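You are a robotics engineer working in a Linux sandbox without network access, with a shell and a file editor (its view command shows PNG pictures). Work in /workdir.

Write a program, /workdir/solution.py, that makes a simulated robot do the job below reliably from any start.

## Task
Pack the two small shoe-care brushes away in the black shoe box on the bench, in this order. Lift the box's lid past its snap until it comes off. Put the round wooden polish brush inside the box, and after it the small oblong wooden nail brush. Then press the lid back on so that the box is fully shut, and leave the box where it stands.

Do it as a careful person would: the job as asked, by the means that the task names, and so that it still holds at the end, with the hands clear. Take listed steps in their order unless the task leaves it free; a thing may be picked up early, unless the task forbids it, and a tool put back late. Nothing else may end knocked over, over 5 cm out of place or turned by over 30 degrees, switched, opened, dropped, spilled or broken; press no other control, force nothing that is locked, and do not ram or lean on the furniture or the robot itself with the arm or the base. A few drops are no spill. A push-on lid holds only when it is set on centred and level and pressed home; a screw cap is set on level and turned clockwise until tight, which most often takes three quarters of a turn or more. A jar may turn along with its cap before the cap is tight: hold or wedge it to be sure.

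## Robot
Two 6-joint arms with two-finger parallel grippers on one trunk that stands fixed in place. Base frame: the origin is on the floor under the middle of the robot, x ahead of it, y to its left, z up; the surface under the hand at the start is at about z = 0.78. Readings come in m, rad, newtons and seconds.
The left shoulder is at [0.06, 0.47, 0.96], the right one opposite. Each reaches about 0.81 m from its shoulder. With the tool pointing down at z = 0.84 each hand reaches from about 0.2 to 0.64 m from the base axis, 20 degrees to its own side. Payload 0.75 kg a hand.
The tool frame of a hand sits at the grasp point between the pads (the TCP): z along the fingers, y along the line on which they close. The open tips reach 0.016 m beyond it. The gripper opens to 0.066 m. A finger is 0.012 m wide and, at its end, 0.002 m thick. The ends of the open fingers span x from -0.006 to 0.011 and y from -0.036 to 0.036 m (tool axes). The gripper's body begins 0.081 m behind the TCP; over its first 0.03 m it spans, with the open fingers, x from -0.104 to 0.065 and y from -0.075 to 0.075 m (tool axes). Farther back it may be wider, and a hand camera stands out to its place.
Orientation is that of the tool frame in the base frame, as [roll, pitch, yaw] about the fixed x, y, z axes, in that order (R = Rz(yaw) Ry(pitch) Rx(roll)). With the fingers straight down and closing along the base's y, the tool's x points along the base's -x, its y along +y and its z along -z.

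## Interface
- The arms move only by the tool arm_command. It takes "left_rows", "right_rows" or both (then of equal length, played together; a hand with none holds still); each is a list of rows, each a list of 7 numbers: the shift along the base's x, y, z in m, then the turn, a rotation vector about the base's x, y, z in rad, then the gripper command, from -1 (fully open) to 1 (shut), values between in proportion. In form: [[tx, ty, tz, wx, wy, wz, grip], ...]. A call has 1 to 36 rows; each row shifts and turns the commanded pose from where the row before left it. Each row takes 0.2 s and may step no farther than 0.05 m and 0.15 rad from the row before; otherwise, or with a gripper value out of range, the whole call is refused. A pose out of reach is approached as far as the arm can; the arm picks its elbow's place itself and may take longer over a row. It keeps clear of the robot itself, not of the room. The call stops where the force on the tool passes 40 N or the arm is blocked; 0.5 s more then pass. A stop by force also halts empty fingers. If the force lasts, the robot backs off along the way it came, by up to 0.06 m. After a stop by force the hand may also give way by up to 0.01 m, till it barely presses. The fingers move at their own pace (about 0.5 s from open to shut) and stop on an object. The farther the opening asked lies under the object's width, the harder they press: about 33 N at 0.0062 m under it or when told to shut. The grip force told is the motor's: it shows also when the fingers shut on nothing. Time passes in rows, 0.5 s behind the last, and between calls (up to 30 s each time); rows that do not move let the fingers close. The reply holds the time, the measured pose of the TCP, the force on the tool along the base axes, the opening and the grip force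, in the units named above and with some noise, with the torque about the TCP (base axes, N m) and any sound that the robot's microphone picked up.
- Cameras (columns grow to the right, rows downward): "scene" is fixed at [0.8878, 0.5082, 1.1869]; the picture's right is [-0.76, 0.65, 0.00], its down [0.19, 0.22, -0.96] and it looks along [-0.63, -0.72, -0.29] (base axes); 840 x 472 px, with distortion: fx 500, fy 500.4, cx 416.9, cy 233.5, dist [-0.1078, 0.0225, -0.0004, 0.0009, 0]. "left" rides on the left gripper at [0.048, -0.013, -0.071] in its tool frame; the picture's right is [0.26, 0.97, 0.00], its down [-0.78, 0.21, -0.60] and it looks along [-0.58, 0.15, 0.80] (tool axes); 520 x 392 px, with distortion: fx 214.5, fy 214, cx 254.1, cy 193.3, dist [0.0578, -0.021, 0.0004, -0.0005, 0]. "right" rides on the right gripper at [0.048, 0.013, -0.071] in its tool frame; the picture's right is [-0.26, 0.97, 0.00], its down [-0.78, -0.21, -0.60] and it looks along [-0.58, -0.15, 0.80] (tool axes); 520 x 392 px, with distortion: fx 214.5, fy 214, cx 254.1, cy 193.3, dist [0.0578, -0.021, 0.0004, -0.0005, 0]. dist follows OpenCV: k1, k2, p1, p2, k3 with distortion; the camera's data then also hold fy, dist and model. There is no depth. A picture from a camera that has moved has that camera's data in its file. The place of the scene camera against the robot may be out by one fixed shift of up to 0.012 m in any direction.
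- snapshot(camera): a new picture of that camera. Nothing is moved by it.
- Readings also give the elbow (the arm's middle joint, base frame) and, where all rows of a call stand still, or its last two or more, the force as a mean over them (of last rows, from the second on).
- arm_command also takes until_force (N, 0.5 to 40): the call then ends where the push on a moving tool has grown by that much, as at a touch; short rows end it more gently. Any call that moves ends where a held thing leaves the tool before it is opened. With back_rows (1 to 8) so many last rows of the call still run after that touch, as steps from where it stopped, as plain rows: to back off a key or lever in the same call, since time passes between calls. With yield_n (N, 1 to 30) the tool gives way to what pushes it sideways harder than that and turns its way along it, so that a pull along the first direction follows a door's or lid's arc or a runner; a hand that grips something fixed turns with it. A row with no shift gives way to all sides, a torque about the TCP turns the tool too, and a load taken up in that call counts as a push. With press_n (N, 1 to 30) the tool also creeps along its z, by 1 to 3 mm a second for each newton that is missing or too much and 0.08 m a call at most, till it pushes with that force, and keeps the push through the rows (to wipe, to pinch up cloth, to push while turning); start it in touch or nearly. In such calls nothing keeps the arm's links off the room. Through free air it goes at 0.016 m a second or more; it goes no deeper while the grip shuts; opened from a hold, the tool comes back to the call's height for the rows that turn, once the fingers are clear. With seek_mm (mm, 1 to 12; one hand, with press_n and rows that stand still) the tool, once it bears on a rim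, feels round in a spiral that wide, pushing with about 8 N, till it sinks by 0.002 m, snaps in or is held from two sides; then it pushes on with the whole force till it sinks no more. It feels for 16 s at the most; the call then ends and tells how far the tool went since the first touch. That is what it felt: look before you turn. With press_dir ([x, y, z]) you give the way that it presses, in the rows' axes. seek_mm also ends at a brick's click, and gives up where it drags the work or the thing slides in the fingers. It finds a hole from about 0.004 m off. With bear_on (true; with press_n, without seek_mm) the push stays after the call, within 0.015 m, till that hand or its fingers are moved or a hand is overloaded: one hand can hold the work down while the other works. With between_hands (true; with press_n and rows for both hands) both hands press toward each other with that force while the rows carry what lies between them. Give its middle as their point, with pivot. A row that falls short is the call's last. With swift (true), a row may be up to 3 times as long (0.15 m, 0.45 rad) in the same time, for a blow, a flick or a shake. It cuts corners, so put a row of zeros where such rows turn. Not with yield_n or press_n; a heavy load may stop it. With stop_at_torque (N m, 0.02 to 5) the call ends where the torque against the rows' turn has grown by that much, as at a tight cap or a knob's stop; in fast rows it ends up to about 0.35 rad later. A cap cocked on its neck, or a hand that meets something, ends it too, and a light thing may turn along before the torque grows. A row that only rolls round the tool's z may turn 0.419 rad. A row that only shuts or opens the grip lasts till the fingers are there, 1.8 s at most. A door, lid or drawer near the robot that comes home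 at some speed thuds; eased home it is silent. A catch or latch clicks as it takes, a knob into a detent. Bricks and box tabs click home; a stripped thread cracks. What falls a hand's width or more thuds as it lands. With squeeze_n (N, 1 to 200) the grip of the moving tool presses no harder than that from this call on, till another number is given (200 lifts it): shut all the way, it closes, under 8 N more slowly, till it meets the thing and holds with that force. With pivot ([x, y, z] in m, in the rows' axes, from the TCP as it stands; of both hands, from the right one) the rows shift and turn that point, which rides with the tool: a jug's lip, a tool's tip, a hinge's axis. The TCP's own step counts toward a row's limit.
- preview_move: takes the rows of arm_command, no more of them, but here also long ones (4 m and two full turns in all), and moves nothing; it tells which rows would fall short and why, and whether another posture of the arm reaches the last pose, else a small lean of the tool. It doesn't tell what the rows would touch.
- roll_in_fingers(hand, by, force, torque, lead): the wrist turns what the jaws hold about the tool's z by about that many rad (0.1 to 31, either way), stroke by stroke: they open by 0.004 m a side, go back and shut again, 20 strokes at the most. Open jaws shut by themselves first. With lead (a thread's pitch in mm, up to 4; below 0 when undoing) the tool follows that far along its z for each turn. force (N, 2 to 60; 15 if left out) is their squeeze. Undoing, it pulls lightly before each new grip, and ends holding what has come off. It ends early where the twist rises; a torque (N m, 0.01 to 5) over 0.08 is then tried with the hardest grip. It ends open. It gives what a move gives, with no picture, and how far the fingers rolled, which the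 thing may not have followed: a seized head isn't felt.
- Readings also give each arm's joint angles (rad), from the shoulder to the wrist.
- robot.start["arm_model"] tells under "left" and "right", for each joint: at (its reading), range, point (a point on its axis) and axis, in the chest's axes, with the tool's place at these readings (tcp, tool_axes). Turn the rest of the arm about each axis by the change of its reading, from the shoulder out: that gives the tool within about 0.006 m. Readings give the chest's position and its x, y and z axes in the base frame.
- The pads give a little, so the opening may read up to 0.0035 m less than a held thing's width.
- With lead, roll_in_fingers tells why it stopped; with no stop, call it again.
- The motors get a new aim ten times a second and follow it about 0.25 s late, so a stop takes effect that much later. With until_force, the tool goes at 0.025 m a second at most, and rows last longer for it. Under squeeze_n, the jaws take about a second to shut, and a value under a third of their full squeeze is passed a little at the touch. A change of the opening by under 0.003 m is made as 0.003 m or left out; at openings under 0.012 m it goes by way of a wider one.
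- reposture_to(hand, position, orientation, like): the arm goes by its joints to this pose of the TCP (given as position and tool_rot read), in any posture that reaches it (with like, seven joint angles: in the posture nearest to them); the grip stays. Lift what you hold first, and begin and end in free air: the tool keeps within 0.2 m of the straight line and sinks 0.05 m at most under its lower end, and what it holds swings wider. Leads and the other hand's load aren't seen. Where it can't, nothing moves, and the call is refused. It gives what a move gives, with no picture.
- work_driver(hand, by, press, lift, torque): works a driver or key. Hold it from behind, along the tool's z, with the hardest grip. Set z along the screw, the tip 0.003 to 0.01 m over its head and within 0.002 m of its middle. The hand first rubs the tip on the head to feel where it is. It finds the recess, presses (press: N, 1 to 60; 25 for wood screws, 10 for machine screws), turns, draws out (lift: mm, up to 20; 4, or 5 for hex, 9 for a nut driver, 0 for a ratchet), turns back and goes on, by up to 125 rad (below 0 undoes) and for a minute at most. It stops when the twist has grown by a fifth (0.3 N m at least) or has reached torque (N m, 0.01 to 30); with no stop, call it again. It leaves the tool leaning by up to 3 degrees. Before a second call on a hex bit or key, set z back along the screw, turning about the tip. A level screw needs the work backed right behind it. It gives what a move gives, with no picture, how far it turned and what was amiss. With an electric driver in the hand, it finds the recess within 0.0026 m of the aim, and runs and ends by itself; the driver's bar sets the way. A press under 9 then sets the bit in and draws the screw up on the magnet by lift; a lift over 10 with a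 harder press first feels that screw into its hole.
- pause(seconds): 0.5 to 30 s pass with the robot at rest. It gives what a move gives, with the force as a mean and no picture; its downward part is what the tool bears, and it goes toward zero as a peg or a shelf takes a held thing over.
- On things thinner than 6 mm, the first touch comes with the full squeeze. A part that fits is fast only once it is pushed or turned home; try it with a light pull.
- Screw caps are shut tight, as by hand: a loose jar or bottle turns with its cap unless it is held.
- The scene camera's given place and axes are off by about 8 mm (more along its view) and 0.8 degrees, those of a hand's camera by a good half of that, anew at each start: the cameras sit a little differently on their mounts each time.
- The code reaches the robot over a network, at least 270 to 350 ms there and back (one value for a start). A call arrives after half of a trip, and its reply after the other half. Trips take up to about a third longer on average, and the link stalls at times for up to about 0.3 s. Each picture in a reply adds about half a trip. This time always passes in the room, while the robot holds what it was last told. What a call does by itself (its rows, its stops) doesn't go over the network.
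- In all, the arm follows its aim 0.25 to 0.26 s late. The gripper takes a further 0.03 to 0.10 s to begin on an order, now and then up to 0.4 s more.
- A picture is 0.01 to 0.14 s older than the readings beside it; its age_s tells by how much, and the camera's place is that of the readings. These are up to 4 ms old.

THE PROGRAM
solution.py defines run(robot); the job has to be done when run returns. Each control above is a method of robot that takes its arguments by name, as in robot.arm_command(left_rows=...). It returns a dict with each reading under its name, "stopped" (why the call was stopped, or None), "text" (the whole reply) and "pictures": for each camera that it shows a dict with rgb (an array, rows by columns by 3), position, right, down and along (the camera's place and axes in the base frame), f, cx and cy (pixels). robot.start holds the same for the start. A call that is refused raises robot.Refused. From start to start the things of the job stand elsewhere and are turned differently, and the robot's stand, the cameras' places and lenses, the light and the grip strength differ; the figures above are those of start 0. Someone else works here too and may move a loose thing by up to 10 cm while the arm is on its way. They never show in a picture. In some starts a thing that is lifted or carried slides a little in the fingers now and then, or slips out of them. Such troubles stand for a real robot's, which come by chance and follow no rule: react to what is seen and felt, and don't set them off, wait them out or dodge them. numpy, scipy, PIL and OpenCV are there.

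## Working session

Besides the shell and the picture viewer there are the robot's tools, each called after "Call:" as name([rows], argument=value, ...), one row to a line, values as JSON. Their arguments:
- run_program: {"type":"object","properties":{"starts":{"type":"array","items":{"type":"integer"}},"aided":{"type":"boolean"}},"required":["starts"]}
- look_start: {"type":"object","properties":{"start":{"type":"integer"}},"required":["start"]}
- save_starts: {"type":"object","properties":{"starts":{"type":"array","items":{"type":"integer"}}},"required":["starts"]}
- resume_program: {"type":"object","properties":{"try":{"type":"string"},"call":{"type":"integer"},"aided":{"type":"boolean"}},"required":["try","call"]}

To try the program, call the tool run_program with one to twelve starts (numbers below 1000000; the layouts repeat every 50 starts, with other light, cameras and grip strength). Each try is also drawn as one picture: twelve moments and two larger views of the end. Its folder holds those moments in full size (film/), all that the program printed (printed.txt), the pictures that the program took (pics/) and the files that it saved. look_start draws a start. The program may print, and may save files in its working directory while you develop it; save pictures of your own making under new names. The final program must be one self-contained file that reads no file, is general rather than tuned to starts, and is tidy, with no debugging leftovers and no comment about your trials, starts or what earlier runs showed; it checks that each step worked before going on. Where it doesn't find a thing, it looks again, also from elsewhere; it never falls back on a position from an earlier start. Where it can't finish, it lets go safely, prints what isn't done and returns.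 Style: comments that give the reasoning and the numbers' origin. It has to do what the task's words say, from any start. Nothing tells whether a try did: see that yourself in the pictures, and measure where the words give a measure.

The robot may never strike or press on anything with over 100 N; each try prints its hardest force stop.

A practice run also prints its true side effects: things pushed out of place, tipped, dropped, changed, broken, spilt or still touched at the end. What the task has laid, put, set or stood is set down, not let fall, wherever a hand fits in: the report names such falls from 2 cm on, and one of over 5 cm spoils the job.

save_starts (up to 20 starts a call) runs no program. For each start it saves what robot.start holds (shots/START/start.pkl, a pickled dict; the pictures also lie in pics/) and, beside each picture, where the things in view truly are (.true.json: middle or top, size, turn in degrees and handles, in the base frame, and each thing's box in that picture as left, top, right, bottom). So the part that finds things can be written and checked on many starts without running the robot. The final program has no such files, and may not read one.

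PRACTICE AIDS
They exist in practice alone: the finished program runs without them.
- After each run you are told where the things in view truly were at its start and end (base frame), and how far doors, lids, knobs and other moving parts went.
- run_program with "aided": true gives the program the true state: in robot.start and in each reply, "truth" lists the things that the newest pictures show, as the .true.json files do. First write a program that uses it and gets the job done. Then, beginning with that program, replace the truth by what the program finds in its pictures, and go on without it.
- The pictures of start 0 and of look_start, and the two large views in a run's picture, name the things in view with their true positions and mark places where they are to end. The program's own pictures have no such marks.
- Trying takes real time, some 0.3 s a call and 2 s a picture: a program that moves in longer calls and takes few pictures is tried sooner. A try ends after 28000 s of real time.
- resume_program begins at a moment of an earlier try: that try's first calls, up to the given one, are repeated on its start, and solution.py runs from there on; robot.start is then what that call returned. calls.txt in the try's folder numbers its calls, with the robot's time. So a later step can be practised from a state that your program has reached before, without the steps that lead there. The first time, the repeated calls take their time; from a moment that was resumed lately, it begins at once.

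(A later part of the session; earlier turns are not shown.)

```bash
cd /workdir && cat src/a_geom.py src/b_arm.py
```

```text
import itertools
from collections import namedtuple

import cv2
import numpy as np
from scipy.ndimage import gaussian_filter1d
from scipy.spatial.transform import Rotation

X, Y, Z = np.eye(3)


def unit(v):
    return np.asarray(v, float) / np.linalg.norm(v)


def units(vectors):
    return vectors / np.linalg.norm(vectors, axis=-1, keepdims=True)


def dots(a, b):
    return np.sum(a * b, -1)


def turn(axis, degrees):
    return Rotation.from_rotvec(unit(axis) * np.radians(degrees)).as_matrix()


def exp(rotvec):
    return Rotation.from_rotvec(rotvec).as_matrix()


def log(matrix):
    return Rotation.from_matrix(matrix).as_rotvec()


class Pose:
    """A rigid frame: origin p, axes in the columns of R."""

    def __init__(self, p=(0, 0, 0), R=np.eye(3)):
        self.p, self.R = np.array(p, float), np.array(R, float)

    def __mul__(self, other):
        return Pose(self.at(other.p), self.R @ other.R)

    def at(self, points):
        return np.asarray(points, float) @ self.R.T + self.p

    def inverse(self):
        return Pose(-self.p @ self.R, self.R.T)

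    def shifted(self, shift):
        return Pose(self.p + shift, self.R)

    def turned(self, R, about):
        return Pose(about + R @ (self.p - about), R @ self.R)

    def plus(self, step):
        """step: a shift and a rotation vector about the origin, both in the outer axes."""
        return Pose(self.p + step[:3], exp(step[3:]) @ self.R)

    def minus(self, other):
        return np.r_[self.p - other.p, log(self.R @ other.R.T)]


def tool_axes(fingers, closing):
    """Tool orientation from the way the fingers point (z) and the line they close on (y)."""
    z = unit(fingers)
    y = unit(np.asarray(closing, float) - z * np.dot(closing, z))
    return np.c_[np.cross(y, z), y, z]


# ---------------------------------------------------------------- arms

FULL_OPENING = 0.066
TIP = np.array([0.0045, 0, 0.016])          # midway between the ends of the fingers, in tool axes
DOWN = tool_axes(-Z, Y)
# The wrist gets 0.606 m from the shoulder; an arm stretched that far can no longer be steered.
# From EASY_REACH on, the elbow's friction reads as a force of 25 N and more.
REACH, EASY_REACH = 0.594, 0.575
# A joint stands still until its command leads it by this much (rad, shoulder to wrist);
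# measured by turning each joint to and fro in small steps.
DEAD_BAND = np.array([0.003, 0.019, 0.008, 0.005, 0.006, 0.006])
STIFFNESS = np.array([135, 350, 450, 100, 180, 60])     # N m a radian, from pressing on the bench
STIR = 0.003           # a joint's turn (rad) over which the lead swings to its other side


class Arm:
    """One arm: kinematics, and commands that lead the wanted pose by the joints' friction."""

    def __init__(self, side, start):
        self.side = side
        model = start["arm_model"][side]
        chest = Pose(start["chest position"], np.array(start["chest axes"]).T)
        self.joints = [j for j, axis in enumerate(model["axis"]) if any(axis)]
        self.axes = [unit(chest.R @ model["axis"][j]) for j in self.joints]
        self.points = [chest.at(model["point"][j]) for j in self.joints]
        self.q_model = np.array(model["at"])[self.joints]
        self.tool_model = chest * Pose(model["tcp"], exp(log(np.array(model["tool_axes"]).T)))
        self.shoulder, self.wrist = self.points[1], self.tool_model.inverse().at(self.points[4])
        self.read(start)
        self.command = self.reading
        self.sag = np.zeros(6)       # what the command leads by beyond friction, learnt on the way
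        self.offset = np.zeros(6)    # true joint angles minus read ones, as the cameras show them
        self.push = np.zeros(3)      # force asked for
        self.gap = FULL_OPENING      # opening asked for
        self.load = None             # pose of what the fingers hold, in the tool frame

    def read(self, reply):
        value = lambda name: np.array(reply[f"{self.side}_{name}"], float)
        self.reading = Pose(value("position"), Rotation.from_euler("xyz", value("tool_rot")).as_matrix())
        self.q = value("joint angles")[self.joints]
        self.opening = float(value("opening"))
        self.grip_force = float(value("gripper_force"))
        self.force = value("contact_force")
        self.J = self.forward(self.q)[1]

    @property
    def pose(self):
        return self.reading.plus(self.J @ self.offset)

    def forward(self, q):
        """Tool pose and Jacobian at joint angles q."""
        link, axes, points = Pose(), [], []
        for axis, point, angle in zip(self.axes, self.points, q - self.q_model):
            axes.append(link.R @ axis)
            points.append(link.at(point))
            link = link * Pose().turned(exp(axis * angle), point)
        tool = link * self.tool_model
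        return tool, np.c_[np.cross(axes, tool.p - np.array(points)), axes].T

    def solve(self, pose, q):
        """Joint angles near q for a pose, and their Jacobian."""
        tool, J = self.forward(q)
        # The last joint takes up the roll first, or a large one would flip the wrist.
        R = tool.R.T @ pose.R
        q = q + np.eye(6)[5] * np.arctan2(R[1, 0] - R[0, 1], R[0, 0] + R[1, 1]) * (J[3:, 5] @ tool.R[:, 2])
        for _ in range(40):
            q[2] = max(q[2], 0.1)                           # the elbow bends one way only
            q[5] = (q[5] + np.pi) % (2 * np.pi) - np.pi     # the hand rolls half a turn either way
            tool, J = self.forward(q)
            miss = pose.minus(tool)
            if np.abs(miss).max() < 1e-4:
                break
            step = np.linalg.solve(J.T @ J + 1e-5 * np.eye(6), J.T @ miss)
            q += step * min(1, 0.3 / np.abs(step).max())
        return q, J

    def stretch(self, p, R):
        """Distance from shoulder to wrist for tool positions p and orientation R."""
        return np.linalg.norm(p + R @ self.wrist - self.shoulder, axis=-1)

    def within_reach(self, pose, ahead=0.0):
        """The pose, leant toward the shoulder as far as is needed, about a point `ahead` of the fingers."""
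        # Only low down, among the things, is the way the hand leans worth a stretched arm.
        reach = np.interp(pose.p[2], [0.9, 0.97], [REACH, EASY_REACH])
        axis, point = np.cross(pose.R[:, 2], pose.p - self.shoulder), pose.at(ahead * Z)
        for _ in range(120):
            if self.stretch(pose.p, pose.R) <= reach:
                break
            pose = pose.turned(turn(axis, 0.5), point)
        return pose

    def route(self, *goals):
        """Straight ways to the goals, on which the hand turns as its joints' ranges allow."""
        path, q, p = [], self.q, self.pose.p
        for goal in map(self.within_reach, goals):
            q_goal = self.solve(goal, q)[0]
            n = int(np.abs(q_goal - q).max() / 0.4) + 1
            path += [Pose(p + (goal.p - p) * k / n, self.forward(q + (q_goal - q) * k / n)[0].R)
                     for k in range(1, n)] + [goal]
            q, p = q_goal, goal.p
        return path

    def commands(self, path, push):
        """Commanded poses that make the hand follow the true poses of `path`.

        Each joint's command is put a dead band ahead of it on the side toward which it has to
        turn, and farther by what the force `push` takes, which sets in evenly along the path.
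        A hand that only has to stand up to that force gets no lead, so that friction helps it.
        """
        band = DEAD_BAND * (distance(self.pose, path[-1]) > 1e-6)
        q, J = self.solve(self.reading, self.q)
        lead = np.linalg.lstsq(J, self.command.minus(self.reading), rcond=1e-3)[0] - self.sag
        lead = np.clip(lead - self.push @ J[:3] / STIFFNESS, -DEAD_BAND, DEAD_BAND)
        result = []
        for pose, force in zip(path, np.linspace(self.push, push, len(path) + 1)[1:]):
            pose = self.within_reach(pose)
            J = self.solve(pose.plus(-J @ self.offset), q)[1]
            pose = self.within_reach(pose.plus(-J @ self.offset))
            q_next, J = self.solve(pose, q)
            lead = np.clip(lead + 2 * band * (q_next - q) / STIR, -band, band)
            q = q_next
            result.append(pose.plus(J @ (lead + self.sag + force @ J[:3] / STIFFNESS)))
        self.lead, self.push = lead, np.array(push, float)
        return result

    def learn_sag(self):
        """After a move through free air, what the command leads by beyond friction is sag."""
        J = self.forward(self.q)[1]
        sag = np.linalg.lstsq(J, self.command.minus(self.reading), rcond=1e-3)[0] - self.lead
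        self.sag += 0.7 * (np.clip(sag, -0.05, 0.05) - self.sag)


def between(start, goals, step, swing, least=1):
    """Poses from start through the goals, at most `step` m and `swing` rad apart."""
    path = []
    for goal in goals:
        way = goal.minus(start)
        n = max(int(max(np.linalg.norm(way[:3]) / step, np.linalg.norm(way[3:]) / swing)) + 1, least)
        path += [start.plus(way * k / n) for k in range(1, n + 1)]
        start = goal
    return path


def distance(a, b):
    """How far two poses lie apart; a turn counts as the shift that it gives 0.15 m away."""
    return np.linalg.norm(a.minus(b) * [1, 1, 1, 0.15, 0.15, 0.15])


class Setback(Exception):
    """A step did not work this time."""


class Body:
    """Both arms, moved along paths of true poses."""

    def __init__(self, robot):
        self.robot = robot
        self.left, self.right = Arm("left", robot.start), Arm("right", robot.start)
        self.arms = (self.left, self.right)
        self.sounds = ""

    def listen(self, reply):
        self.sounds += " ".join(line for line in reply["text"].splitlines() if line.startswith("heard"))

    def take(self, reply):
        self.listen(reply)
        for arm in self.arms:
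            arm.read(reply)
            # Nothing that is carried here is under 0.02 m thick.
            if arm.opening < 0.018:
                arm.load = None

    def play(self, commands, rest=0):
        """Send commanded poses, one list for each arm that moves; return why they stopped short."""
        rows = {}
        for arm, poses in commands.items():
            # Rows are limited to 0.05 m and 0.15 rad.
            poses = between(arm.command, poses, 0.048, 0.145)
            grip = float(np.clip(1 - 2 * arm.gap / FULL_OPENING, -1, 1))
            rows[arm] = [[*map(float, b.minus(a)), grip] for a, b in zip([arm.command] + poses, poses)]
            arm.command = poses[-1]
        count = max(map(len, rows.values())) + rest
        for own in rows.values():
            own += [[0.0] * 6 + own[-1][6:]] * (count - len(own))
        for k in range(0, count, 36):
            reply = self.robot.arm_command(**{f"{arm.side}_rows": own[k:k + 36] for arm, own in rows.items()})
            self.take(reply)
            if reply["stopped"] or "as far as the arm can" in reply["text"]:
                for arm in rows:
                    arm.command, arm.push = arm.reading, np.zeros(3)
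                return reply["stopped"] or "a pose was out of reach"
        return None

    def move(self, goals, step=0.03, swing=0.11, least=1, push=None, touching=False, rest=0):
        """Move arms through their goals ({arm: pose or poses}), `step` m and `swing` rad a row."""
        paths = {arm: between(arm.pose, poses if isinstance(poses, list) else [poses], step, swing, least)
                 for arm, poses in goals.items()}
        for restarts in itertools.count():
            stop = self.play({arm: arm.commands(path, (push or {}).get(arm, np.zeros(3)))
                              for arm, path in paths.items()}, rest)
            if not stop:
                break
            # A stretched arm's own friction can pass the force limit; a real load bears it up.
            friction = "force" in stop and any(arm.stretch(arm.pose.p, arm.pose.R) > EASY_REACH - 0.01
                                               and arm.force[2] < 20 for arm in goals)
            if push or not friction or restarts == 3:
                raise Setback(stop.split(";")[0])
            for arm, path in paths.items():
                paths[arm] = path[np.argmin([distance(pose, arm.pose) for pose in path]):]
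        if not (touching or push):
            for arm in goals:
                arm.learn_sag()

    def settle(self, goals, within=0.002, **options):
        """Move, then correct until the readings agree with the goals."""
        self.move(goals, **options)
        ends = {arm: arm.within_reach(poses[-1] if isinstance(poses, list) else poses)
                for arm, poses in goals.items()}
        for _ in range(3):
            off = {arm: pose for arm, pose in ends.items() if distance(pose, arm.pose) > within}
            if not off:
                break
            self.move(off)

    def set_gap(self, arm, gap):
        arm.gap, arm.load = gap, None
        self.play({arm: [arm.command]}, rest=2)
```

```bash
cd /workdir && cat src/c_view.py src/d_things.py
```

```text
# ---------------------------------------------------------------- pictures

def camera_frame(picture):
    axes = np.array([picture["right"], picture["down"], picture["along"]]).T
    return Pose(picture["position"], exp(log(axes)))


class View:
    """A picture, taken by a camera (x right, y down, z along) that is mounted on a frame."""

    def __init__(self, picture, pose, mount=Pose()):
        self.pose, self.mount = pose, mount
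        self.K = np.array([[picture["f"], 0, picture["cx"]],
                           [0, picture.get("fy", picture["f"]), picture["cy"]], [0, 0, 1]], float)
        self.dist = np.array(picture.get("dist", np.zeros(5)), float)
        self.rgb = cv2.GaussianBlur(picture["rgb"].astype(np.float32), (0, 0), 0.8)
        self.free = np.ones(self.rgb.shape[:2], np.uint8)      # 0 where the fingers are
        # Bench and card are brown, 30 levels or more redder than blue even in shadow, and the
        # room's walls are bright; the box and the fingers are colourless and dark.
        red, green, blue = np.moveaxis(self.rgb, -1, 0)
        self.brown = np.clip((red - blue - 8) / (0.15 * red + 35), 0, 1)
        self.light = (self.brown + np.clip((self.rgb.max(-1) - 30) / 160, 0, 1)) / 2
        self.hue = (green - blue) / np.maximum(red - blue, 1)      # 0 is red, 1 yellow

    @property
    def camera(self):
        return self.pose * self.mount

    def pixels(self, points):
        x, y, z = np.moveaxis(self.camera.inverse().at(points), -1, 0)
        x, y = x / np.maximum(z, 1e-3), y / np.maximum(z, 1e-3)
        k1, k2, p1, p2, k3 = self.dist
        r2 = np.minimum(x * x + y * y, 2.6)     # past the picture's corners the polynomial folds back
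        k = 1 + r2 * (k1 + r2 * (k2 + r2 * k3))
        dx, dy = np.clip(x, -2, 2), np.clip(y, -2, 2)
        bent = np.stack([x * k + 2 * p1 * dx * dy + p2 * (r2 + 2 * dx * dx),
                         y * k + p1 * (r2 + 2 * dy * dy) + 2 * p2 * dx * dy], -1)
        return np.clip(bent * np.diag(self.K)[:2] + self.K[:2, 2], -3000, 3000)

    def on_level(self, pixels, z):
        """The points at height z that these pixels show."""
        flat = cv2.undistortPoints(np.array(pixels, float).reshape(-1, 1, 2), self.K, self.dist)[:, 0]
        rays = np.c_[flat, np.ones(len(flat))] @ self.camera.R.T
        return self.camera.p + rays * (z - self.camera.p[2]) / np.minimum(rays[:, 2:], -0.05)

    def sample(self, image, points):
        """Values of an image at an array of points, and where they are in free view."""
        u, v = np.moveaxis(self.pixels(points).astype(np.float32), -1, 0)
        seen = cv2.remap(self.free, u, v, cv2.INTER_NEAREST, borderValue=0) > 0
        return cv2.remap(image, u, v, cv2.INTER_LINEAR, borderMode=cv2.BORDER_REPLICATE), seen

    def mask(self, corners, margin):
        """The pixels that a block with these corners takes up, with a margin of pixels round it."""
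        points = np.concatenate([np.linspace(*corners[[a, b]], 12) for a, b, *_ in EDGES])
        ahead = (points - self.camera.p) @ self.camera.R[:, 2] > 0.004
        mask = np.zeros_like(self.free)
        if ahead.any():
            hull = cv2.convexHull(self.pixels(points[ahead]).astype(np.int32))
            cv2.fillConvexPoly(mask, hull, 1)
            cv2.polylines(mask, [hull], True, 1, 2 * margin)
        return mask

    def cover(self, corners, margin):
        self.free &= 1 - self.mask(corners, margin)


# Corner 4i+2j+k of a block lies on side i, j, k of its three axes; face 2a+s is side s of axis a.
SIDES = np.array([[i >> 2 & 1, i >> 1 & 1, i & 1] for i in range(8)])
FACES = [np.flatnonzero(SIDES[:, face // 2] == face % 2) for face in range(6)]
EDGES = [(*np.intersect1d(FACES[f], FACES[g]), f, g) for f in range(6) for g in range(f // 2 * 2 + 2, 6)]
BOTTOM, TOP = 4, 5
NOTHING, BLACK, CARD = range(3)


class Block:
    """A black convex body with six flat faces. All edges but the bottom ones are rounded by `radius`.

    A hollow one is open at the top, where it shows its inside of plain card.
    """

    def __init__(self, corners, radius=0.0, hollow=False):
        self.corners, self.radius, self.hollow = np.array(corners), radius, hollow
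        self.middle = self.corners.mean(0)
        a, b, c, d = self.corners[FACES].transpose(1, 0, 2)
        normals = units(np.cross(d - a, c - b))
        self.normals = normals * np.sign(dots(normals, a - self.middle))[:, None]
        self.levels = dots(self.normals, a)

    def met(self, points, eye):
        """What the lines of sight meet of the block on their way to these points."""
        rate = (points - eye) @ self.normals.T
        at = (self.levels - eye @ self.normals.T) / np.where(np.abs(rate) < 1e-9, 1e-9, rate)
        entries = np.where(rate < 0, at, 0)
        hit = entries.max(-1) < np.where(rate >= 0, at, 1).min(-1).clip(None, 1)
        return np.where(hit, np.where(self.hollow & (entries.argmax(-1) == TOP), CARD, BLACK), NOTHING)

    def outline(self, eye, spacing):
        """Points of the outline seen from `eye`, about `spacing` rad apart, and their way out."""
        facing = self.normals @ eye > self.levels
        points, outs = [np.zeros((0, 3))], [np.zeros((0, 3))]
        for a, b, f, g in EDGES:
            # Over the near rim the way out of the black leads into the opening.
            near_rim = self.hollow and g == TOP and facing[f] and facing[g]
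            if facing[f] != facing[g] or near_rim:
                a, b = self.corners[[a, b]]
                line = np.linspace(a, b, 100)
                angle = np.cumsum(np.linalg.norm(np.diff(units(line - eye), axis=0), axis=1))
                line = line[np.searchsorted(angle, np.arange(spacing / 2, angle[-1] - spacing / 4, spacing))]
                out = units(np.cross(b - a, line - eye))
                out *= np.sign(out @ (self.normals[g] + self.normals[f] * (-1 if near_rim else 1)))[:, None]
                rounding = self.radius * (BOTTOM not in (f, g))
                points.append(line + rounding * (out - self.normals[f] - self.normals[g]))
                outs.append(out)
        return np.concatenate(points), np.concatenate(outs)


def cuboid(size, middle=(0, 0, 0)):
    return (SIDES - 0.5) * size + middle


class Thing:
    """Blocks that are fixed in one frame, each given as the arguments of `Block`.

    A glossy thing mirrors the bench, and may look as brown as the bench does in shadow.
    """

    def __init__(self, pose, *parts, glossy=False):
        self.pose, self.parts, self.glossy = pose, parts, glossy

    def blocks(self):
        return [Block(self.pose.at(corners), *rest) for corners, *rest in self.parts]


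def outlines(view, things):
    """The outline points that show: their things, the points, their ways out, and if matt black is inside."""
    eye, focal = view.camera.p, view.K[0, 0]
    blocks = [(k, block) for k, thing in enumerate(things) for block in thing.blocks()]
    found = []
    for k, block in blocks:
        points, outs = block.outline(eye, 6 / focal)
        inside, outside = (eye + 50 * (units(points - eye) + outs * pixels / focal) for pixels in (-6, 2.5))
        shows = np.ones(len(points), bool)
        for _, other in blocks:
            if other is not block:
                shows &= (other.met(points, eye) == NOTHING) & (other.met(outside, eye) != BLACK)
        matt = (block.met(inside, eye) == BLACK) & (not things[k].glossy)
        found.append((np.full(shows.sum(), k), points[shows], outs[shows], matt[shows]))
    return map(np.concatenate, zip(*found))


def edge_strengths(view, points, steps, matt, reach):
    """Search across an outline, `reach` steps of a pixel to either side, for dark-to-light edges.

    Returns the edge's strength at each offset, whether the point itself is in free view, and
    whether brown shows there where the thing has to be black.
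    """
    if not len(points):
        return np.zeros((0, 2 * reach + 1)), *np.zeros((2, 0), bool)
    offsets = np.arange(-reach - 6, reach + 4)[:, None]
    values, seen = view.sample(np.dstack([view.light, view.hue, view.brown]), points[:, None] + offsets * steps[:, None])
    means = np.moveaxis(values[:, :-2] + values[:, 1:-1] + values[:, 2:], -1, 0) / 3
    (light_in, hue_in, brown_in), (light_out, hue_out, brown_out) = means[..., 3:-4], means[..., 7:]
    # The black faces stay under 0.15 in brown; the bench has 0.3 or more even in their shadow.
    colourless = np.clip((0.4 - means[2, :, :-7]) / 0.25, 0, 1)
    black = (light_out - light_in) * np.clip(2 - 3 * light_in, 0, 1)
    # Where the open box shows its inside, yellow card meets the redder bench: 0.2 less in hue.
    card = np.minimum(1.5 * (hue_in - hue_out), 0.4) * (np.minimum(brown_in, brown_out) > 0.4)
    seen = seen[:, 1:-8] & seen[:, 9:]
    strength = np.where(matt[:, None], black * colourless, np.maximum(black, card)) * seen
    return strength.clip(0), seen[:, reach], seen[:, reach] & matt & (colourless[:, reach] == 0)


def best_shift(rates, strengths, state, reach, random):
    """The change of state that puts most of the outline on edges.

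    Far from the answer the nearest edge is often the wrong one, so many states are tried at
    once, narrowing in on the best. Only changes that move the outline visibly are tried.
    """
    _, sizes, ways = np.linalg.svd(rates / np.sqrt(len(rates)), full_matrices=False)
    ways = ways[:max(1, np.sum(sizes > 0.5))]
    mean = np.zeros(len(ways))
    root = np.diag(np.minimum(1.3, 0.45 * reach / sizes[:len(ways)]))
    for width in reach * np.array([0.16, 0.12, 0.09, 0.07, 0.05]):
        soft = cv2.dilate(strengths.clip(0, 0.3).astype(np.float32), np.ones((1, int(width) | 1)))
        soft = np.pad(gaussian_filter1d(soft, width / 2, axis=1), ((0, 0), (1, 1)))
        tries = mean + random.standard_normal((2000, len(ways))) @ root
        at = np.rint(tries @ ways @ rates.T).astype(int).clip(-reach - 1, reach + 1) + reach + 1
        total = tries @ ways + state
        best = tries[np.argsort(0.1 * dots(total, total) - soft[np.arange(len(rates)), at].sum(1))[:80]]
        mean = best.mean(0)
        root = 1.2 * np.linalg.cholesky(np.atleast_2d(np.cov(best.T)) + 1e-6 * np.eye(len(ways))).T
    return mean @ ways


Fit = namedtuple("Fit", "state covariance hits shares")


def fit_outlines(views, things, movers):
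    """Shift and turn views and things until the outlines lie on the pictures' edges.

    `movers` gives for each view or thing that may move a matrix that makes its shift and turn
    out of a common state, whose parts are expected to be 0 +- 1. The result holds for each
    thing the number of outline points on an edge, less two for each that the picture belies,
    and their share of those in free view.
    """
    starts = {mover: mover.pose for mover in movers}
    size = len(next(iter(movers.values())).T)
    state, information = np.zeros(size), np.eye(size)
    random = np.random.default_rng(0)
    for reach in (50, 20, 6, 3, 3):
        searches = []
        for view in views:
            owners, points, outs, matt = outlines(view, things)
            pixel = np.linalg.norm(points - view.camera.p, axis=1, keepdims=True) / view.K[0, 0]
            rates = np.zeros((len(points), size))
            for mover, matrix in movers.items():
                sign = np.array([mover is thing for thing in things])[owners, None] - 1.0 * (mover is view)
                rates += np.c_[outs, np.cross(points - mover.pose.p, outs)] @ matrix * sign / pixel
            searches.append((owners, rates, *edge_strengths(view, points, outs * pixel, matt, reach)))
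        owners, rates, strengths, seen, wrong = map(np.concatenate, zip(*searches))
        useful = strengths.max(1) > 0.05
        if useful.sum() < 3:
            return Fit(state, np.eye(size), *np.zeros((2, len(things))))
        if reach > 10:
            step = best_shift(rates[useful], strengths[useful], state, reach, random)
        else:
            at = strengths.argmax(1).clip(1, 2 * reach - 1)
            before, peak, after = (strengths[np.arange(len(at)), at + k] for k in (-1, 0, 1))
            offset = at - reach + (before - after) / np.minimum(2 * (before + after - 2 * peak), -1e-3)
            found = (peak > 0.1) & (peak >= before) & (peak >= after)
            step = np.zeros(size)
            for _ in range(5):
                # Neighbouring points share their errors, so each counts as 2 pixels uncertain.
                weight = found / (1 + ((offset - rates @ step) * 3 / reach) ** 2) / 2 ** 2
                information = (rates.T * weight) @ rates + np.eye(size)
                step = np.linalg.solve(information, (rates.T * weight) @ offset - state)
        state = state + step
        for mover, matrix in movers.items():
            mover.pose = starts[mover].plus(matrix @ state)
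    on_edge = found & (np.abs(offset - rates @ step) < 1.5)
    hits, in_view = (np.bincount(owners, counts, len(things)) for counts in (on_edge - 2.0 * wrong, seen | on_edge))
    return Fit(state, np.linalg.inv(information), hits.clip(0), hits.clip(0) / in_view.clip(1))


# ---------------------------------------------------------------- what the things look like

BENCH = 0.78
BOX = np.array([0.191, 0.311, 0.116])       # across, along, high
LID = np.array([0.199, 0.319, 0.036])
SKIRT = 0.033                               # how far the lid goes down over the rim
SHUT = Pose([0, 0, 0.102])                  # middle of the shut lid over the box's foot
BOX_PART = (cuboid(BOX, [0, 0, BOX[2] / 2]), 0.0, True)
LID_PART = (cuboid(LID), 0.004)


def over_box(box, points):
    return np.all(np.abs(box.inverse().at(points))[..., :2] < BOX[:2] / 2, -1)


def lid_part(pose):
    return pose.at(LID_PART[0]), LID_PART[1]


def astride(shift):
    """The lid slid to the right on the box: its left end stands on the long walls, its top rests
    on the right wall, and its long skirts hang down on either side and guide it."""
    R = turn(X, np.degrees(np.arcsin(SKIRT / (LID[1] / 2 - shift + BOX[1] / 2))))
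    return Pose([0, LID[1] / 2 - shift, BOX[2]] - R @ [0, LID[1] / 2, -LID[2] / 2], R)


def shift_of(lid):
    """How far the lid's left end lies to the right of its place on the shut box."""
    return LID[1] / 2 - lid.at([0, LID[1] / 2, -LID[2] / 2])[1]


def ends_down(lid):
    """Whether the lid's right and its left end hang down round the box, or stand on its rim."""
    return lid.at(LID_PART[0])[::2, 2].reshape(2, 2).max(0) < BOX[2] - SKIRT / 2


# Sections through a finger, fitted to its outline in the hand cameras: z, then the range of
# x, then the range of y beyond half the opening (tool axes).
FINGER = [(0.016, -0.0002, 0.0092, 0.0, 0.002), (-0.02, -0.0126, 0.0166, 0.0033, 0.0172),
          (-0.065, -0.027, 0.030, 0.005, 0.034)]


def finger_parts(opening, piece):
    sections = FINGER[piece:piece + 2]
    return [(np.array([[sections[k][1 + i], side * (opening / 2 + sections[k][3 + j]), sections[k][0]]
                       for i, j, k in SIDES]), 0.0) for side in (-1, 1)]


def span(x, y, z):
    return np.array([[x[i], y[j], z[k]] for i, j, k in SIDES])


# The hand behind the fingers (tool axes): rail, camera, housing, wrist.
HAND = [span((-0.025, 0.025), (-0.075, 0.075), (-0.076, -0.095)),
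        span((0.025, 0.065), (-0.026, 0.026), (-0.069, -0.09)),
        span((-0.106, -0.05), (-0.03, 0.03), (-0.083, -0.11)),
        span((-0.03, 0.03), (-0.03, 0.03), (-0.095, -0.16))]
BRUSH_IN_HAND = span((-0.05, 0.055), (-0.02, 0.02), (-0.005, 0.05))
```

```bash
cd /workdir && cat src/e_brush.py src/f_plan.py
```

```text
# ---------------------------------------------------------------- finding the brushes

def rings(profile, stretch=(0.0, 0.0)):
    """Points on rings (height, radius), each pulled apart by `stretch` into a rounded oblong."""
    angles = (np.arange(16) + 0.5) * np.pi / 8
    ways = np.c_[np.cos(angles), np.sin(angles)]
    return np.concatenate([np.c_[ways * radius + np.sign(ways) * stretch, np.full(16, z)] for z, radius in profile])


class Brush:
    """A brush: convex pieces of wood, its bristles, its long axis, and the ways it can rest.

    Each way is given as a tilt, the points at which it can then be gripped, and its width there.
    """

    def __init__(self, name, wood, bristles, axis, ways):
        self.name, self.wood, self.bristles, self.axis = name, wood, bristles, axis
        self.points = np.concatenate([*wood, bristles])
        self.middle = np.array([0, 0, self.points[:, 2].max() / 2])
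        self.rests = [Rest(Pose(-R @ self.middle * [1, 1, 0] - Z * (self.points @ R[2]).min(), R), grips, width)
                      for R, grips, width in ways]


Rest = namedtuple("Rest", "pose grips width")
ROUND = Brush("round polish brush",
              [rings([(0.019, 0.022), (0.027, 0.022), (0.032, 0.0115)]),
               rings([(0.036, 0.0115), (0.052, 0.0165), (0.061, 0.011)])],
              rings([(0.0, 0.020), (0.019, 0.019)]), Z,
              [(np.eye(3), [(0, 0, 0.049)], 0.033), (turn(Y, 95), [(0.003, 0, 0.022)], 0.044)])
NAIL = Brush("nail brush",
             [rings([(0.016, 0.009), (0.019, 0.010), (0.031, 0.010), (0.034, 0.007)], (0.0375, 0.008))],
             rings([(0.0, 0.005), (0.015, 0.005)], (0.034, 0.008)), X,
             [(turn(X, roll), [(x, 0, z) for x in (0, -0.015, 0.015, -0.028, 0.028)], 0.036)
              for roll, z in ((0, 0.024), (90, 0.017), (180, 0.022))])


def hue_off(view, brown, *terms):
    """How much yellower each pixel is than the brown ground, whose hue drifts with the given terms."""
    if brown.sum() < 3000:
        return np.zeros(brown.shape, np.float32)
    terms = [np.clip(term, *np.percentile(term[brown], [4, 96])) for term in terms]
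    terms = np.stack([np.ones_like(view.hue), *terms], -1)
    A, b = terms[brown][::11], view.hue[brown][::11]
    miss = b - np.median(b)
    for _ in range(4):
        weight = 1 / (1 + (miss / 0.03) ** 2)
        drift = np.linalg.lstsq(A * weight[:, None], b * weight, rcond=None)[0]
        miss = b - A @ drift
    off = (view.hue - terms @ drift).astype(np.float32)
    # What is left drifts slowly across the picture, as from plank to plank.
    plain = (brown & (np.abs(off) < 0.04)).astype(np.float32)
    return off - cv2.GaussianBlur(off * plain, (0, 0), 20) / (cv2.GaussianBlur(plain, (0, 0), 20) + 0.05)


def wood_in_box(view):
    """How much each pixel looks like the brushes' wood (0 to 1), and where the card shows.

    That wood is redder than the card by about 0.1 in hue; so is card in shadow, but that is dark.
    """
    brown = (view.brown > 0.3) & (view.free > 0)
    red = -hue_off(view, brown, view.rgb[..., 1] / 255)
    return cv2.GaussianBlur(np.clip(red / 0.06, 0, 1) * brown, (0, 0), 0.7), brown & (red < 0.04)


def wood_on_bench(view):
    """How much each pixel looks like the brushes' wood (0 to 1), and where the bench shows.

    That wood is yellower than the bench by 0.08 or more in hue, against a grain of 0.015.
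    """
    red, green, blue = np.moveaxis(view.rgb, -1, 0)
    brown = (red - blue > 14 + 0.07 * red) & (red + 4 > green) & (green > blue) & (view.free > 0)
    # The floor is yellowish too, but greyer than wood that is not overexposed.
    saturation = 1 - blue / (red + 1)
    if brown.any():
        brown &= (saturation > 0.62 * np.percentile(saturation[brown], 60)) | (red > 235)
    yellow = hue_off(view, brown, green / 255, saturation)
    return cv2.GaussianBlur(np.clip(yellow / 0.08, 0, 1) * brown, (0, 0), 0.7), brown & (yellow < 0.05)


def silhouette(view, brush, pose):
    """Masks of the brush's wood and of its bristles, as far as the wood leaves them in view."""
    wood, bristles = np.zeros((2, *view.free.shape), np.uint8)
    pieces = [(piece, 1) for piece in brush.wood] + [(brush.bristles, 0)]
    # From the far piece to the near one, so that each covers what lies behind it.
    for piece, is_wood in sorted(pieces, key=lambda it: -np.linalg.norm(pose.at(it[0].mean(0)) - view.camera.p)):
        corners = cv2.convexHull(np.rint(view.pixels(pose.at(piece)) * 16).astype(np.int32))
        cv2.fillConvexPoly(wood, corners, is_wood, shift=4)
        cv2.fillConvexPoly(bristles, corners, 1 - is_wood, shift=4)
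    return wood, bristles


def total(image, mask):
    return cv2.mean(image, mask)[0] * cv2.countNonZero(mask)


def climb(score, start, steps):
    """Coordinate search for the best score, with ever shorter steps."""
    at, best = np.array(start, float), score(start)
    for shrink in (1, 2, 4, 8):
        for _ in range(6):
            before = best
            for step in np.vstack([np.diag(steps), -np.diag(steps)]) / shrink:
                value = score(at + step)
                if value > best:
                    at, best = at + step, value
            if best == before:
                break
    return best, at


Find = namedtuple("Find", "brush rest pose contrast visible")


def middle_of(find):
    return find.pose.at(find.brush.middle)


def find_brushes(view, woodiness, allowed):
    """Fit both brushes, in each resting pose, to every patch of wood at an allowed place."""
    wood, bench = woodiness(view)
    # The knot in the knob leaves a hole in its patch.
    patches = cv2.morphologyEx((wood > 0.55).astype(np.uint8), cv2.MORPH_OPEN, np.ones((3, 3)))
    patches = cv2.findContours(patches, cv2.RETR_EXTERNAL, cv2.CHAIN_APPROX_NONE)[0]
    wood = np.maximum(wood, cv2.drawContours(np.zeros_like(wood), patches, -1, 0.7, cv2.FILLED))
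    # A pixel speaks for wood, or for black bristles, when it is about half way to looking so.
    for_wood, for_bristles = (wood - 0.45) * view.free, (0.6 - view.brown) * view.free
    finds = []
    for patch in sorted(patches, key=cv2.contourArea, reverse=True)[:12]:
        spots = view.on_level(patch[:, 0], BENCH + 0.03)
        if not (2e-4 < cv2.contourArea(spots[:, :2].astype(np.float32)) < 9e-3 and allowed(spots.mean(0))):
            continue
        # One patch may be both brushes, so look at what the first fit leaves over.
        for _ in range(2):
            left_over = for_wood[patch[:, 0, 1], patch[:, 0, 0]] > 0
            if left_over.mean() < 0.25:
                break
            fits = []
            for brush in (ROUND, NAIL):
                for k, rest in enumerate(brush.rests):
                    def pose(at, rest=rest):
                        return Pose([at[0], at[1], BENCH], turn(Z, at[2])) * rest.pose

                    def score(at, brush=brush):
                        return sum(map(total, (for_wood, for_bristles), silhouette(view, brush, pose(at))))

                    start = max(([*spots[left_over].mean(0)[:2], yaw] for yaw in range(0, 360, 20)), key=score)
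                    best, at = climb(score, start, [0.006, 0.006, 10])
                    # A brush stands on its bristles unless another pose fits clearly better.
                    fits.append((best * (0.88 if k else 1), brush, rest, pose(at)))
            _, brush, rest, pose = max(fits, key=lambda fit: fit[0])
            own, bristles = silhouette(view, brush, pose)
            size = int(np.sqrt(own.sum()) / 10) + 1
            grown = [cv2.dilate(own | bristles, np.ones((2 * k + 1, 2 * k + 1))) for k in (size, 3 * size)]
            around = (grown[1] - grown[0]) & view.free
            contrast = cv2.mean(wood, own & view.free)[0] - cv2.mean(wood, around)[0]
            visible = view.sample(wood, pose.at(np.concatenate(brush.wood))[None])[1].mean()
            # A shoe's insole is as yellow, but has no bench round it.
            if contrast > 0.3 and cv2.mean(bench.astype(np.uint8), around)[0] > 0.4:
                finds.append(Find(brush, rest, pose, contrast, visible))
            for_wood[grown[0] > 0] = 0
    return finds


# ---------------------------------------------------------------- where to grip and to set down

PAD = np.array([0.004, 0, 0.007])           # the part of the finger pads that grips a brush
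WALL = 0.003                                # thickness of the box's walls and floor


def hand_points(opening):
    """Points about 0.01 m apart on the edges of the hand."""
    blocks = HAND + [part[0] for piece in (0, 1) for part in finger_parts(opening, piece)]
    lines = [np.linspace(*corners[[a, b]], int(np.linalg.norm(corners[a] - corners[b]) / 0.01) + 2)
             for corners in blocks for a, b, *_ in EDGES]
    return np.unique(np.concatenate(lines), axis=0)


class Ground:
    """A height map of the bench with the box and its lid, and posts (x, y, radius, top) for the rest.

    All round the box the ground is `around` high.
    """
    CELL = 0.002
    CORNER = np.array([0.0, -0.5])

    def __init__(self, box, lid, posts, around=0.0):
        self.box, self.grown = box, {}
        xy = np.moveaxis(np.mgrid[:450, :550], 0, -1) * self.CELL + self.CORNER
        beyond = (np.abs((xy - box.p[:2]) @ box.R[:2, :2]) - BOX[:2] / 2).max(-1)
        self.heights = np.where(beyond > 0, around, np.where(beyond < -WALL, WALL, BOX[2])).astype(np.float32)
        corners = (box * lid).at(LID_PART[0])
        outline = cv2.convexHull(np.rint((corners[:, :2] - self.CORNER) / self.CELL)[:, ::-1].astype(np.int32))
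        cv2.fillConvexPoly(self.heights, outline, corners[:, 2].max() - BENCH)
        for x, y, radius, top in posts:
            i, j = np.rint(([x, y] - self.CORNER) / self.CELL).astype(int)
            post = cv2.circle(np.zeros_like(self.heights), (j, i), int(radius / self.CELL), top - BENCH, -1)
            self.heights = np.maximum(self.heights, post)

    def lowest(self, points, spots, margin):
        """How low a body can come straight down over each spot, keeping `margin` to the sides.

        `points` (..., 3) are the body's, from its origin; `spots` (..., 2) are for that origin.
        """
        if margin not in self.grown:
            disc = cv2.getStructuringElement(cv2.MORPH_ELLIPSE, (2 * round(margin / self.CELL) + 1,) * 2)
            self.grown[margin] = BENCH + cv2.dilate(self.heights + (self.heights > 0.02) * margin / 2, disc)
        cells = np.rint((points[..., :2] + spots[..., None, :] - self.CORNER) / self.CELL).astype(int)
        i, j = np.moveaxis(cells.clip(0, np.array(self.heights.shape) - 1), -1, 0)
        return (self.grown[margin][i, j] - points[..., 2]).max(-1)


def clutter(view, find):
    """Posts for what is not bench round a brush. None of it is taken to be higher than a shoe."""
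    points = np.mgrid[-0.1:0.101:0.01, -0.1:0.101:0.01, 0:1].reshape(3, -1).T + [*middle_of(find)[:2], BENCH]
    own = cv2.dilate(np.maximum(*silhouette(view, find.brush, find.pose)), np.ones((21, 21)))
    brown, seen = view.sample(np.maximum(cv2.blur(view.brown, (5, 5)), own), points[None])
    return [(x, y, 0.006, BENCH + 0.1) for x, y, _ in points[(seen & (brown < 0.15))[0]]]


def posts_for(brush, pose):
    """Posts that cover a brush."""
    points = pose.at(brush.points)
    spine = pose.at(brush.middle + np.outer([-0.03, 0, 0.03], brush.axis))
    return [(x, y, 0.022, points[:, 2].max()) for x, y in np.unique(spine[:, :2].round(3), axis=0)]


def leaning(yaw, forward, sideways):
    """Tool axes for fingers that point down but for a lean about the tool's y and x (degrees)."""
    return Rotation.from_euler("ZYX", np.stack([yaw, forward + 180, sideways], -1), degrees=True).as_matrix()


def reaches(arm, p, R, reach=REACH - 0.004):
    """Whether the hand gets there, with its roll clear of the stop: half a turn from its camera facing the arm."""
    facing = dots(units((p - arm.shoulder)[..., :2]), units(R[..., :2, 0]))
    return (arm.stretch(p, R) < reach) & (facing < 0.85)


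def turned_by(R, points):
    return np.swapaxes(R @ points.T, -1, -2)


class Places:
    """Hand poses in the box's open half, each as low as the hand fits.

    The left arm barely reaches into a box that stands to the right. It has to lean, and its
    camera then comes down on the rim, so a few degrees decide how low a brush can be let go.
    """
    # A place is x and y in the box's frame, and the three angles of `leaning`.
    GRID = np.mgrid[-0.06:0.061:0.01, 0.03:0.131:0.01, 0:360:15, -40:41:10, -20:21:10].reshape(5, -1).T
    STEPS = np.array([0.01, 0.01, 15, 10, 10])

    def __init__(self, arm, ground, opening):
        self.arm, self.ground, self.points = arm, ground, hand_points(opening)
        rated = np.concatenate([self.rate(part) for part in np.array_split(self.GRID, 100)])
        self.coarse = rated[np.argsort(rated[:, 5] + rated[:, 6])[:6000]]

    def frames(self, places):
        return self.ground.box.at(places[:, :2] @ [X, Y] + 0.07 * Z), leaning(*places[:, 2:5].T)

    def rate(self, places):
        """The places within reach, each with its lowest height and a charge (m) for awkwardness."""
        spots, R = self.frames(places)
        near = reaches(self.arm, spots, R)
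        places, spots, R = places[near], spots[near], R[near]
        points = turned_by(R, self.points)
        tight, roomy = (self.ground.lowest(points, spots[:, :2], margin) for margin in (0.006, 0.012))
        heights = np.where(roomy < tight + 0.006, roomy, tight)
        charges = (0.006 * (heights < roomy) + np.abs(places[:, 3:5]) @ [0.0001, 0.0002]
                   + 0.15 * (self.arm.stretch(spots, R) - EASY_REACH).clip(0))
        return np.c_[places, heights, charges]

    def costs(self, rated, brush, held):
        """Costs and hand heights for setting down a brush that lies at `held` in the tool frame.

        The cost is how far its middle sinks when let go, plus the charges.
        """
        spots, R = self.frames(rated)
        points = turned_by(R, held.at(brush.points[::3]))
        heights = np.maximum(rated[:, 5], self.ground.lowest(points, spots[:, :2], 0.008))
        middles = R @ held.at(brush.middle)
        fall = (heights + middles[:, 2] - (BENCH + WALL + brush.middle[2])).clip(0)
        tilt = np.degrees(np.arccos(np.clip((R @ held.R[:, 2])[:, 2], -1, 1)))
        # A fall weighs the more the longer it is. The round brush topples when it lands aslant.
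        costs = fall + 20 * fall ** 2 + rated[:, 6] + np.minimum(tilt, 45) * (0.0008 if brush is ROUND else 0.00005)
        if brush is ROUND:
            # The spot where the hand gets lowest is kept free for the flatter nail brush.
            kept = self.frames(self.coarse[:1])[0]
            costs += 0.4 * (0.07 - np.linalg.norm((spots + middles - kept)[:, :2], axis=1)).clip(0)
        return costs, heights

    def best(self, brush, held):
        """The best hand pose, found by scattering ever closer round the best of the grid."""
        rated, random = self.coarse, np.random.default_rng(0)
        for spread in (0.5, 0.4, 0.3, 0.2, 0.1):
            rated = rated[np.argsort(self.costs(rated, brush, held)[0])[:50]]
            tries = np.repeat(rated[:, :5], 30, 0) + spread * self.STEPS * random.standard_normal((1500, 5))
            rated = np.r_[rated, self.rate(tries)]
        costs, heights = self.costs(rated, brush, held)
        k = costs.argmin()
        spots, R = self.frames(rated)
        return Pose([*spots[k, :2], heights[k]], R[k])


def hovering(grip, back):
    """A pose on the way down to a grip. Drawn back along its fingers, the hand keeps the brush in view."""
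    return grip.shifted(0.02 * Z - back * grip.R[:, 2])


def best_grip(arm, find, ground, places):
    """The hand pose that grips a brush clear of everything and lets it be set down best."""
    axis = find.pose.R @ find.brush.axis
    heading = np.degrees(np.arctan2(axis[1], axis[0]))
    yaws = range(0, 360, 20) if abs(axis[2]) > 0.9 else (heading, heading + 180)
    points, options = hand_points(min(find.rest.width + 0.024, FULL_OPENING)), []
    for grip, forward, sideways in itertools.product(find.rest.grips, range(-30, 31, 10), (-12, 0, 12)):
        setting_down = None
        for yaw in yaws:
            R = leaning(yaw, forward, sideways)
            hand = Pose(find.pose.at(grip) - R @ PAD, R)
            if not reaches(arm, hand.p, R):
                continue
            way = np.array([hand.p, hovering(hand, 0.025).p, hovering(hand, 0.055).p])
            margins = [m for m in (0.004, 0.01, 0.02) if all(ground.lowest(points @ R.T, way[:, :2], m) < way[:, 2])]
            if not margins:
                continue
            if setting_down is None or len(yaws) == 2:
                setting_down = places.costs(places.coarse, find.brush, hand.inverse() * find.pose)[0].min()
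            off_middle = np.linalg.norm((find.pose.at(grip) - middle_of(find))[:2])
            options.append((setting_down + 0.0001 * abs(forward) + 0.0005 * abs(sideways) + 0.15 * off_middle
                            + 0.6 * (0.02 - max(margins)) + 0.4 * max(arm.stretch(hand.p, R) - 0.57, 0)
                            + 0.001 * np.linalg.norm(log(R @ arm.pose.R.T)), hand))
    return min(options, key=lambda option: option[0])[1] if options else None
```

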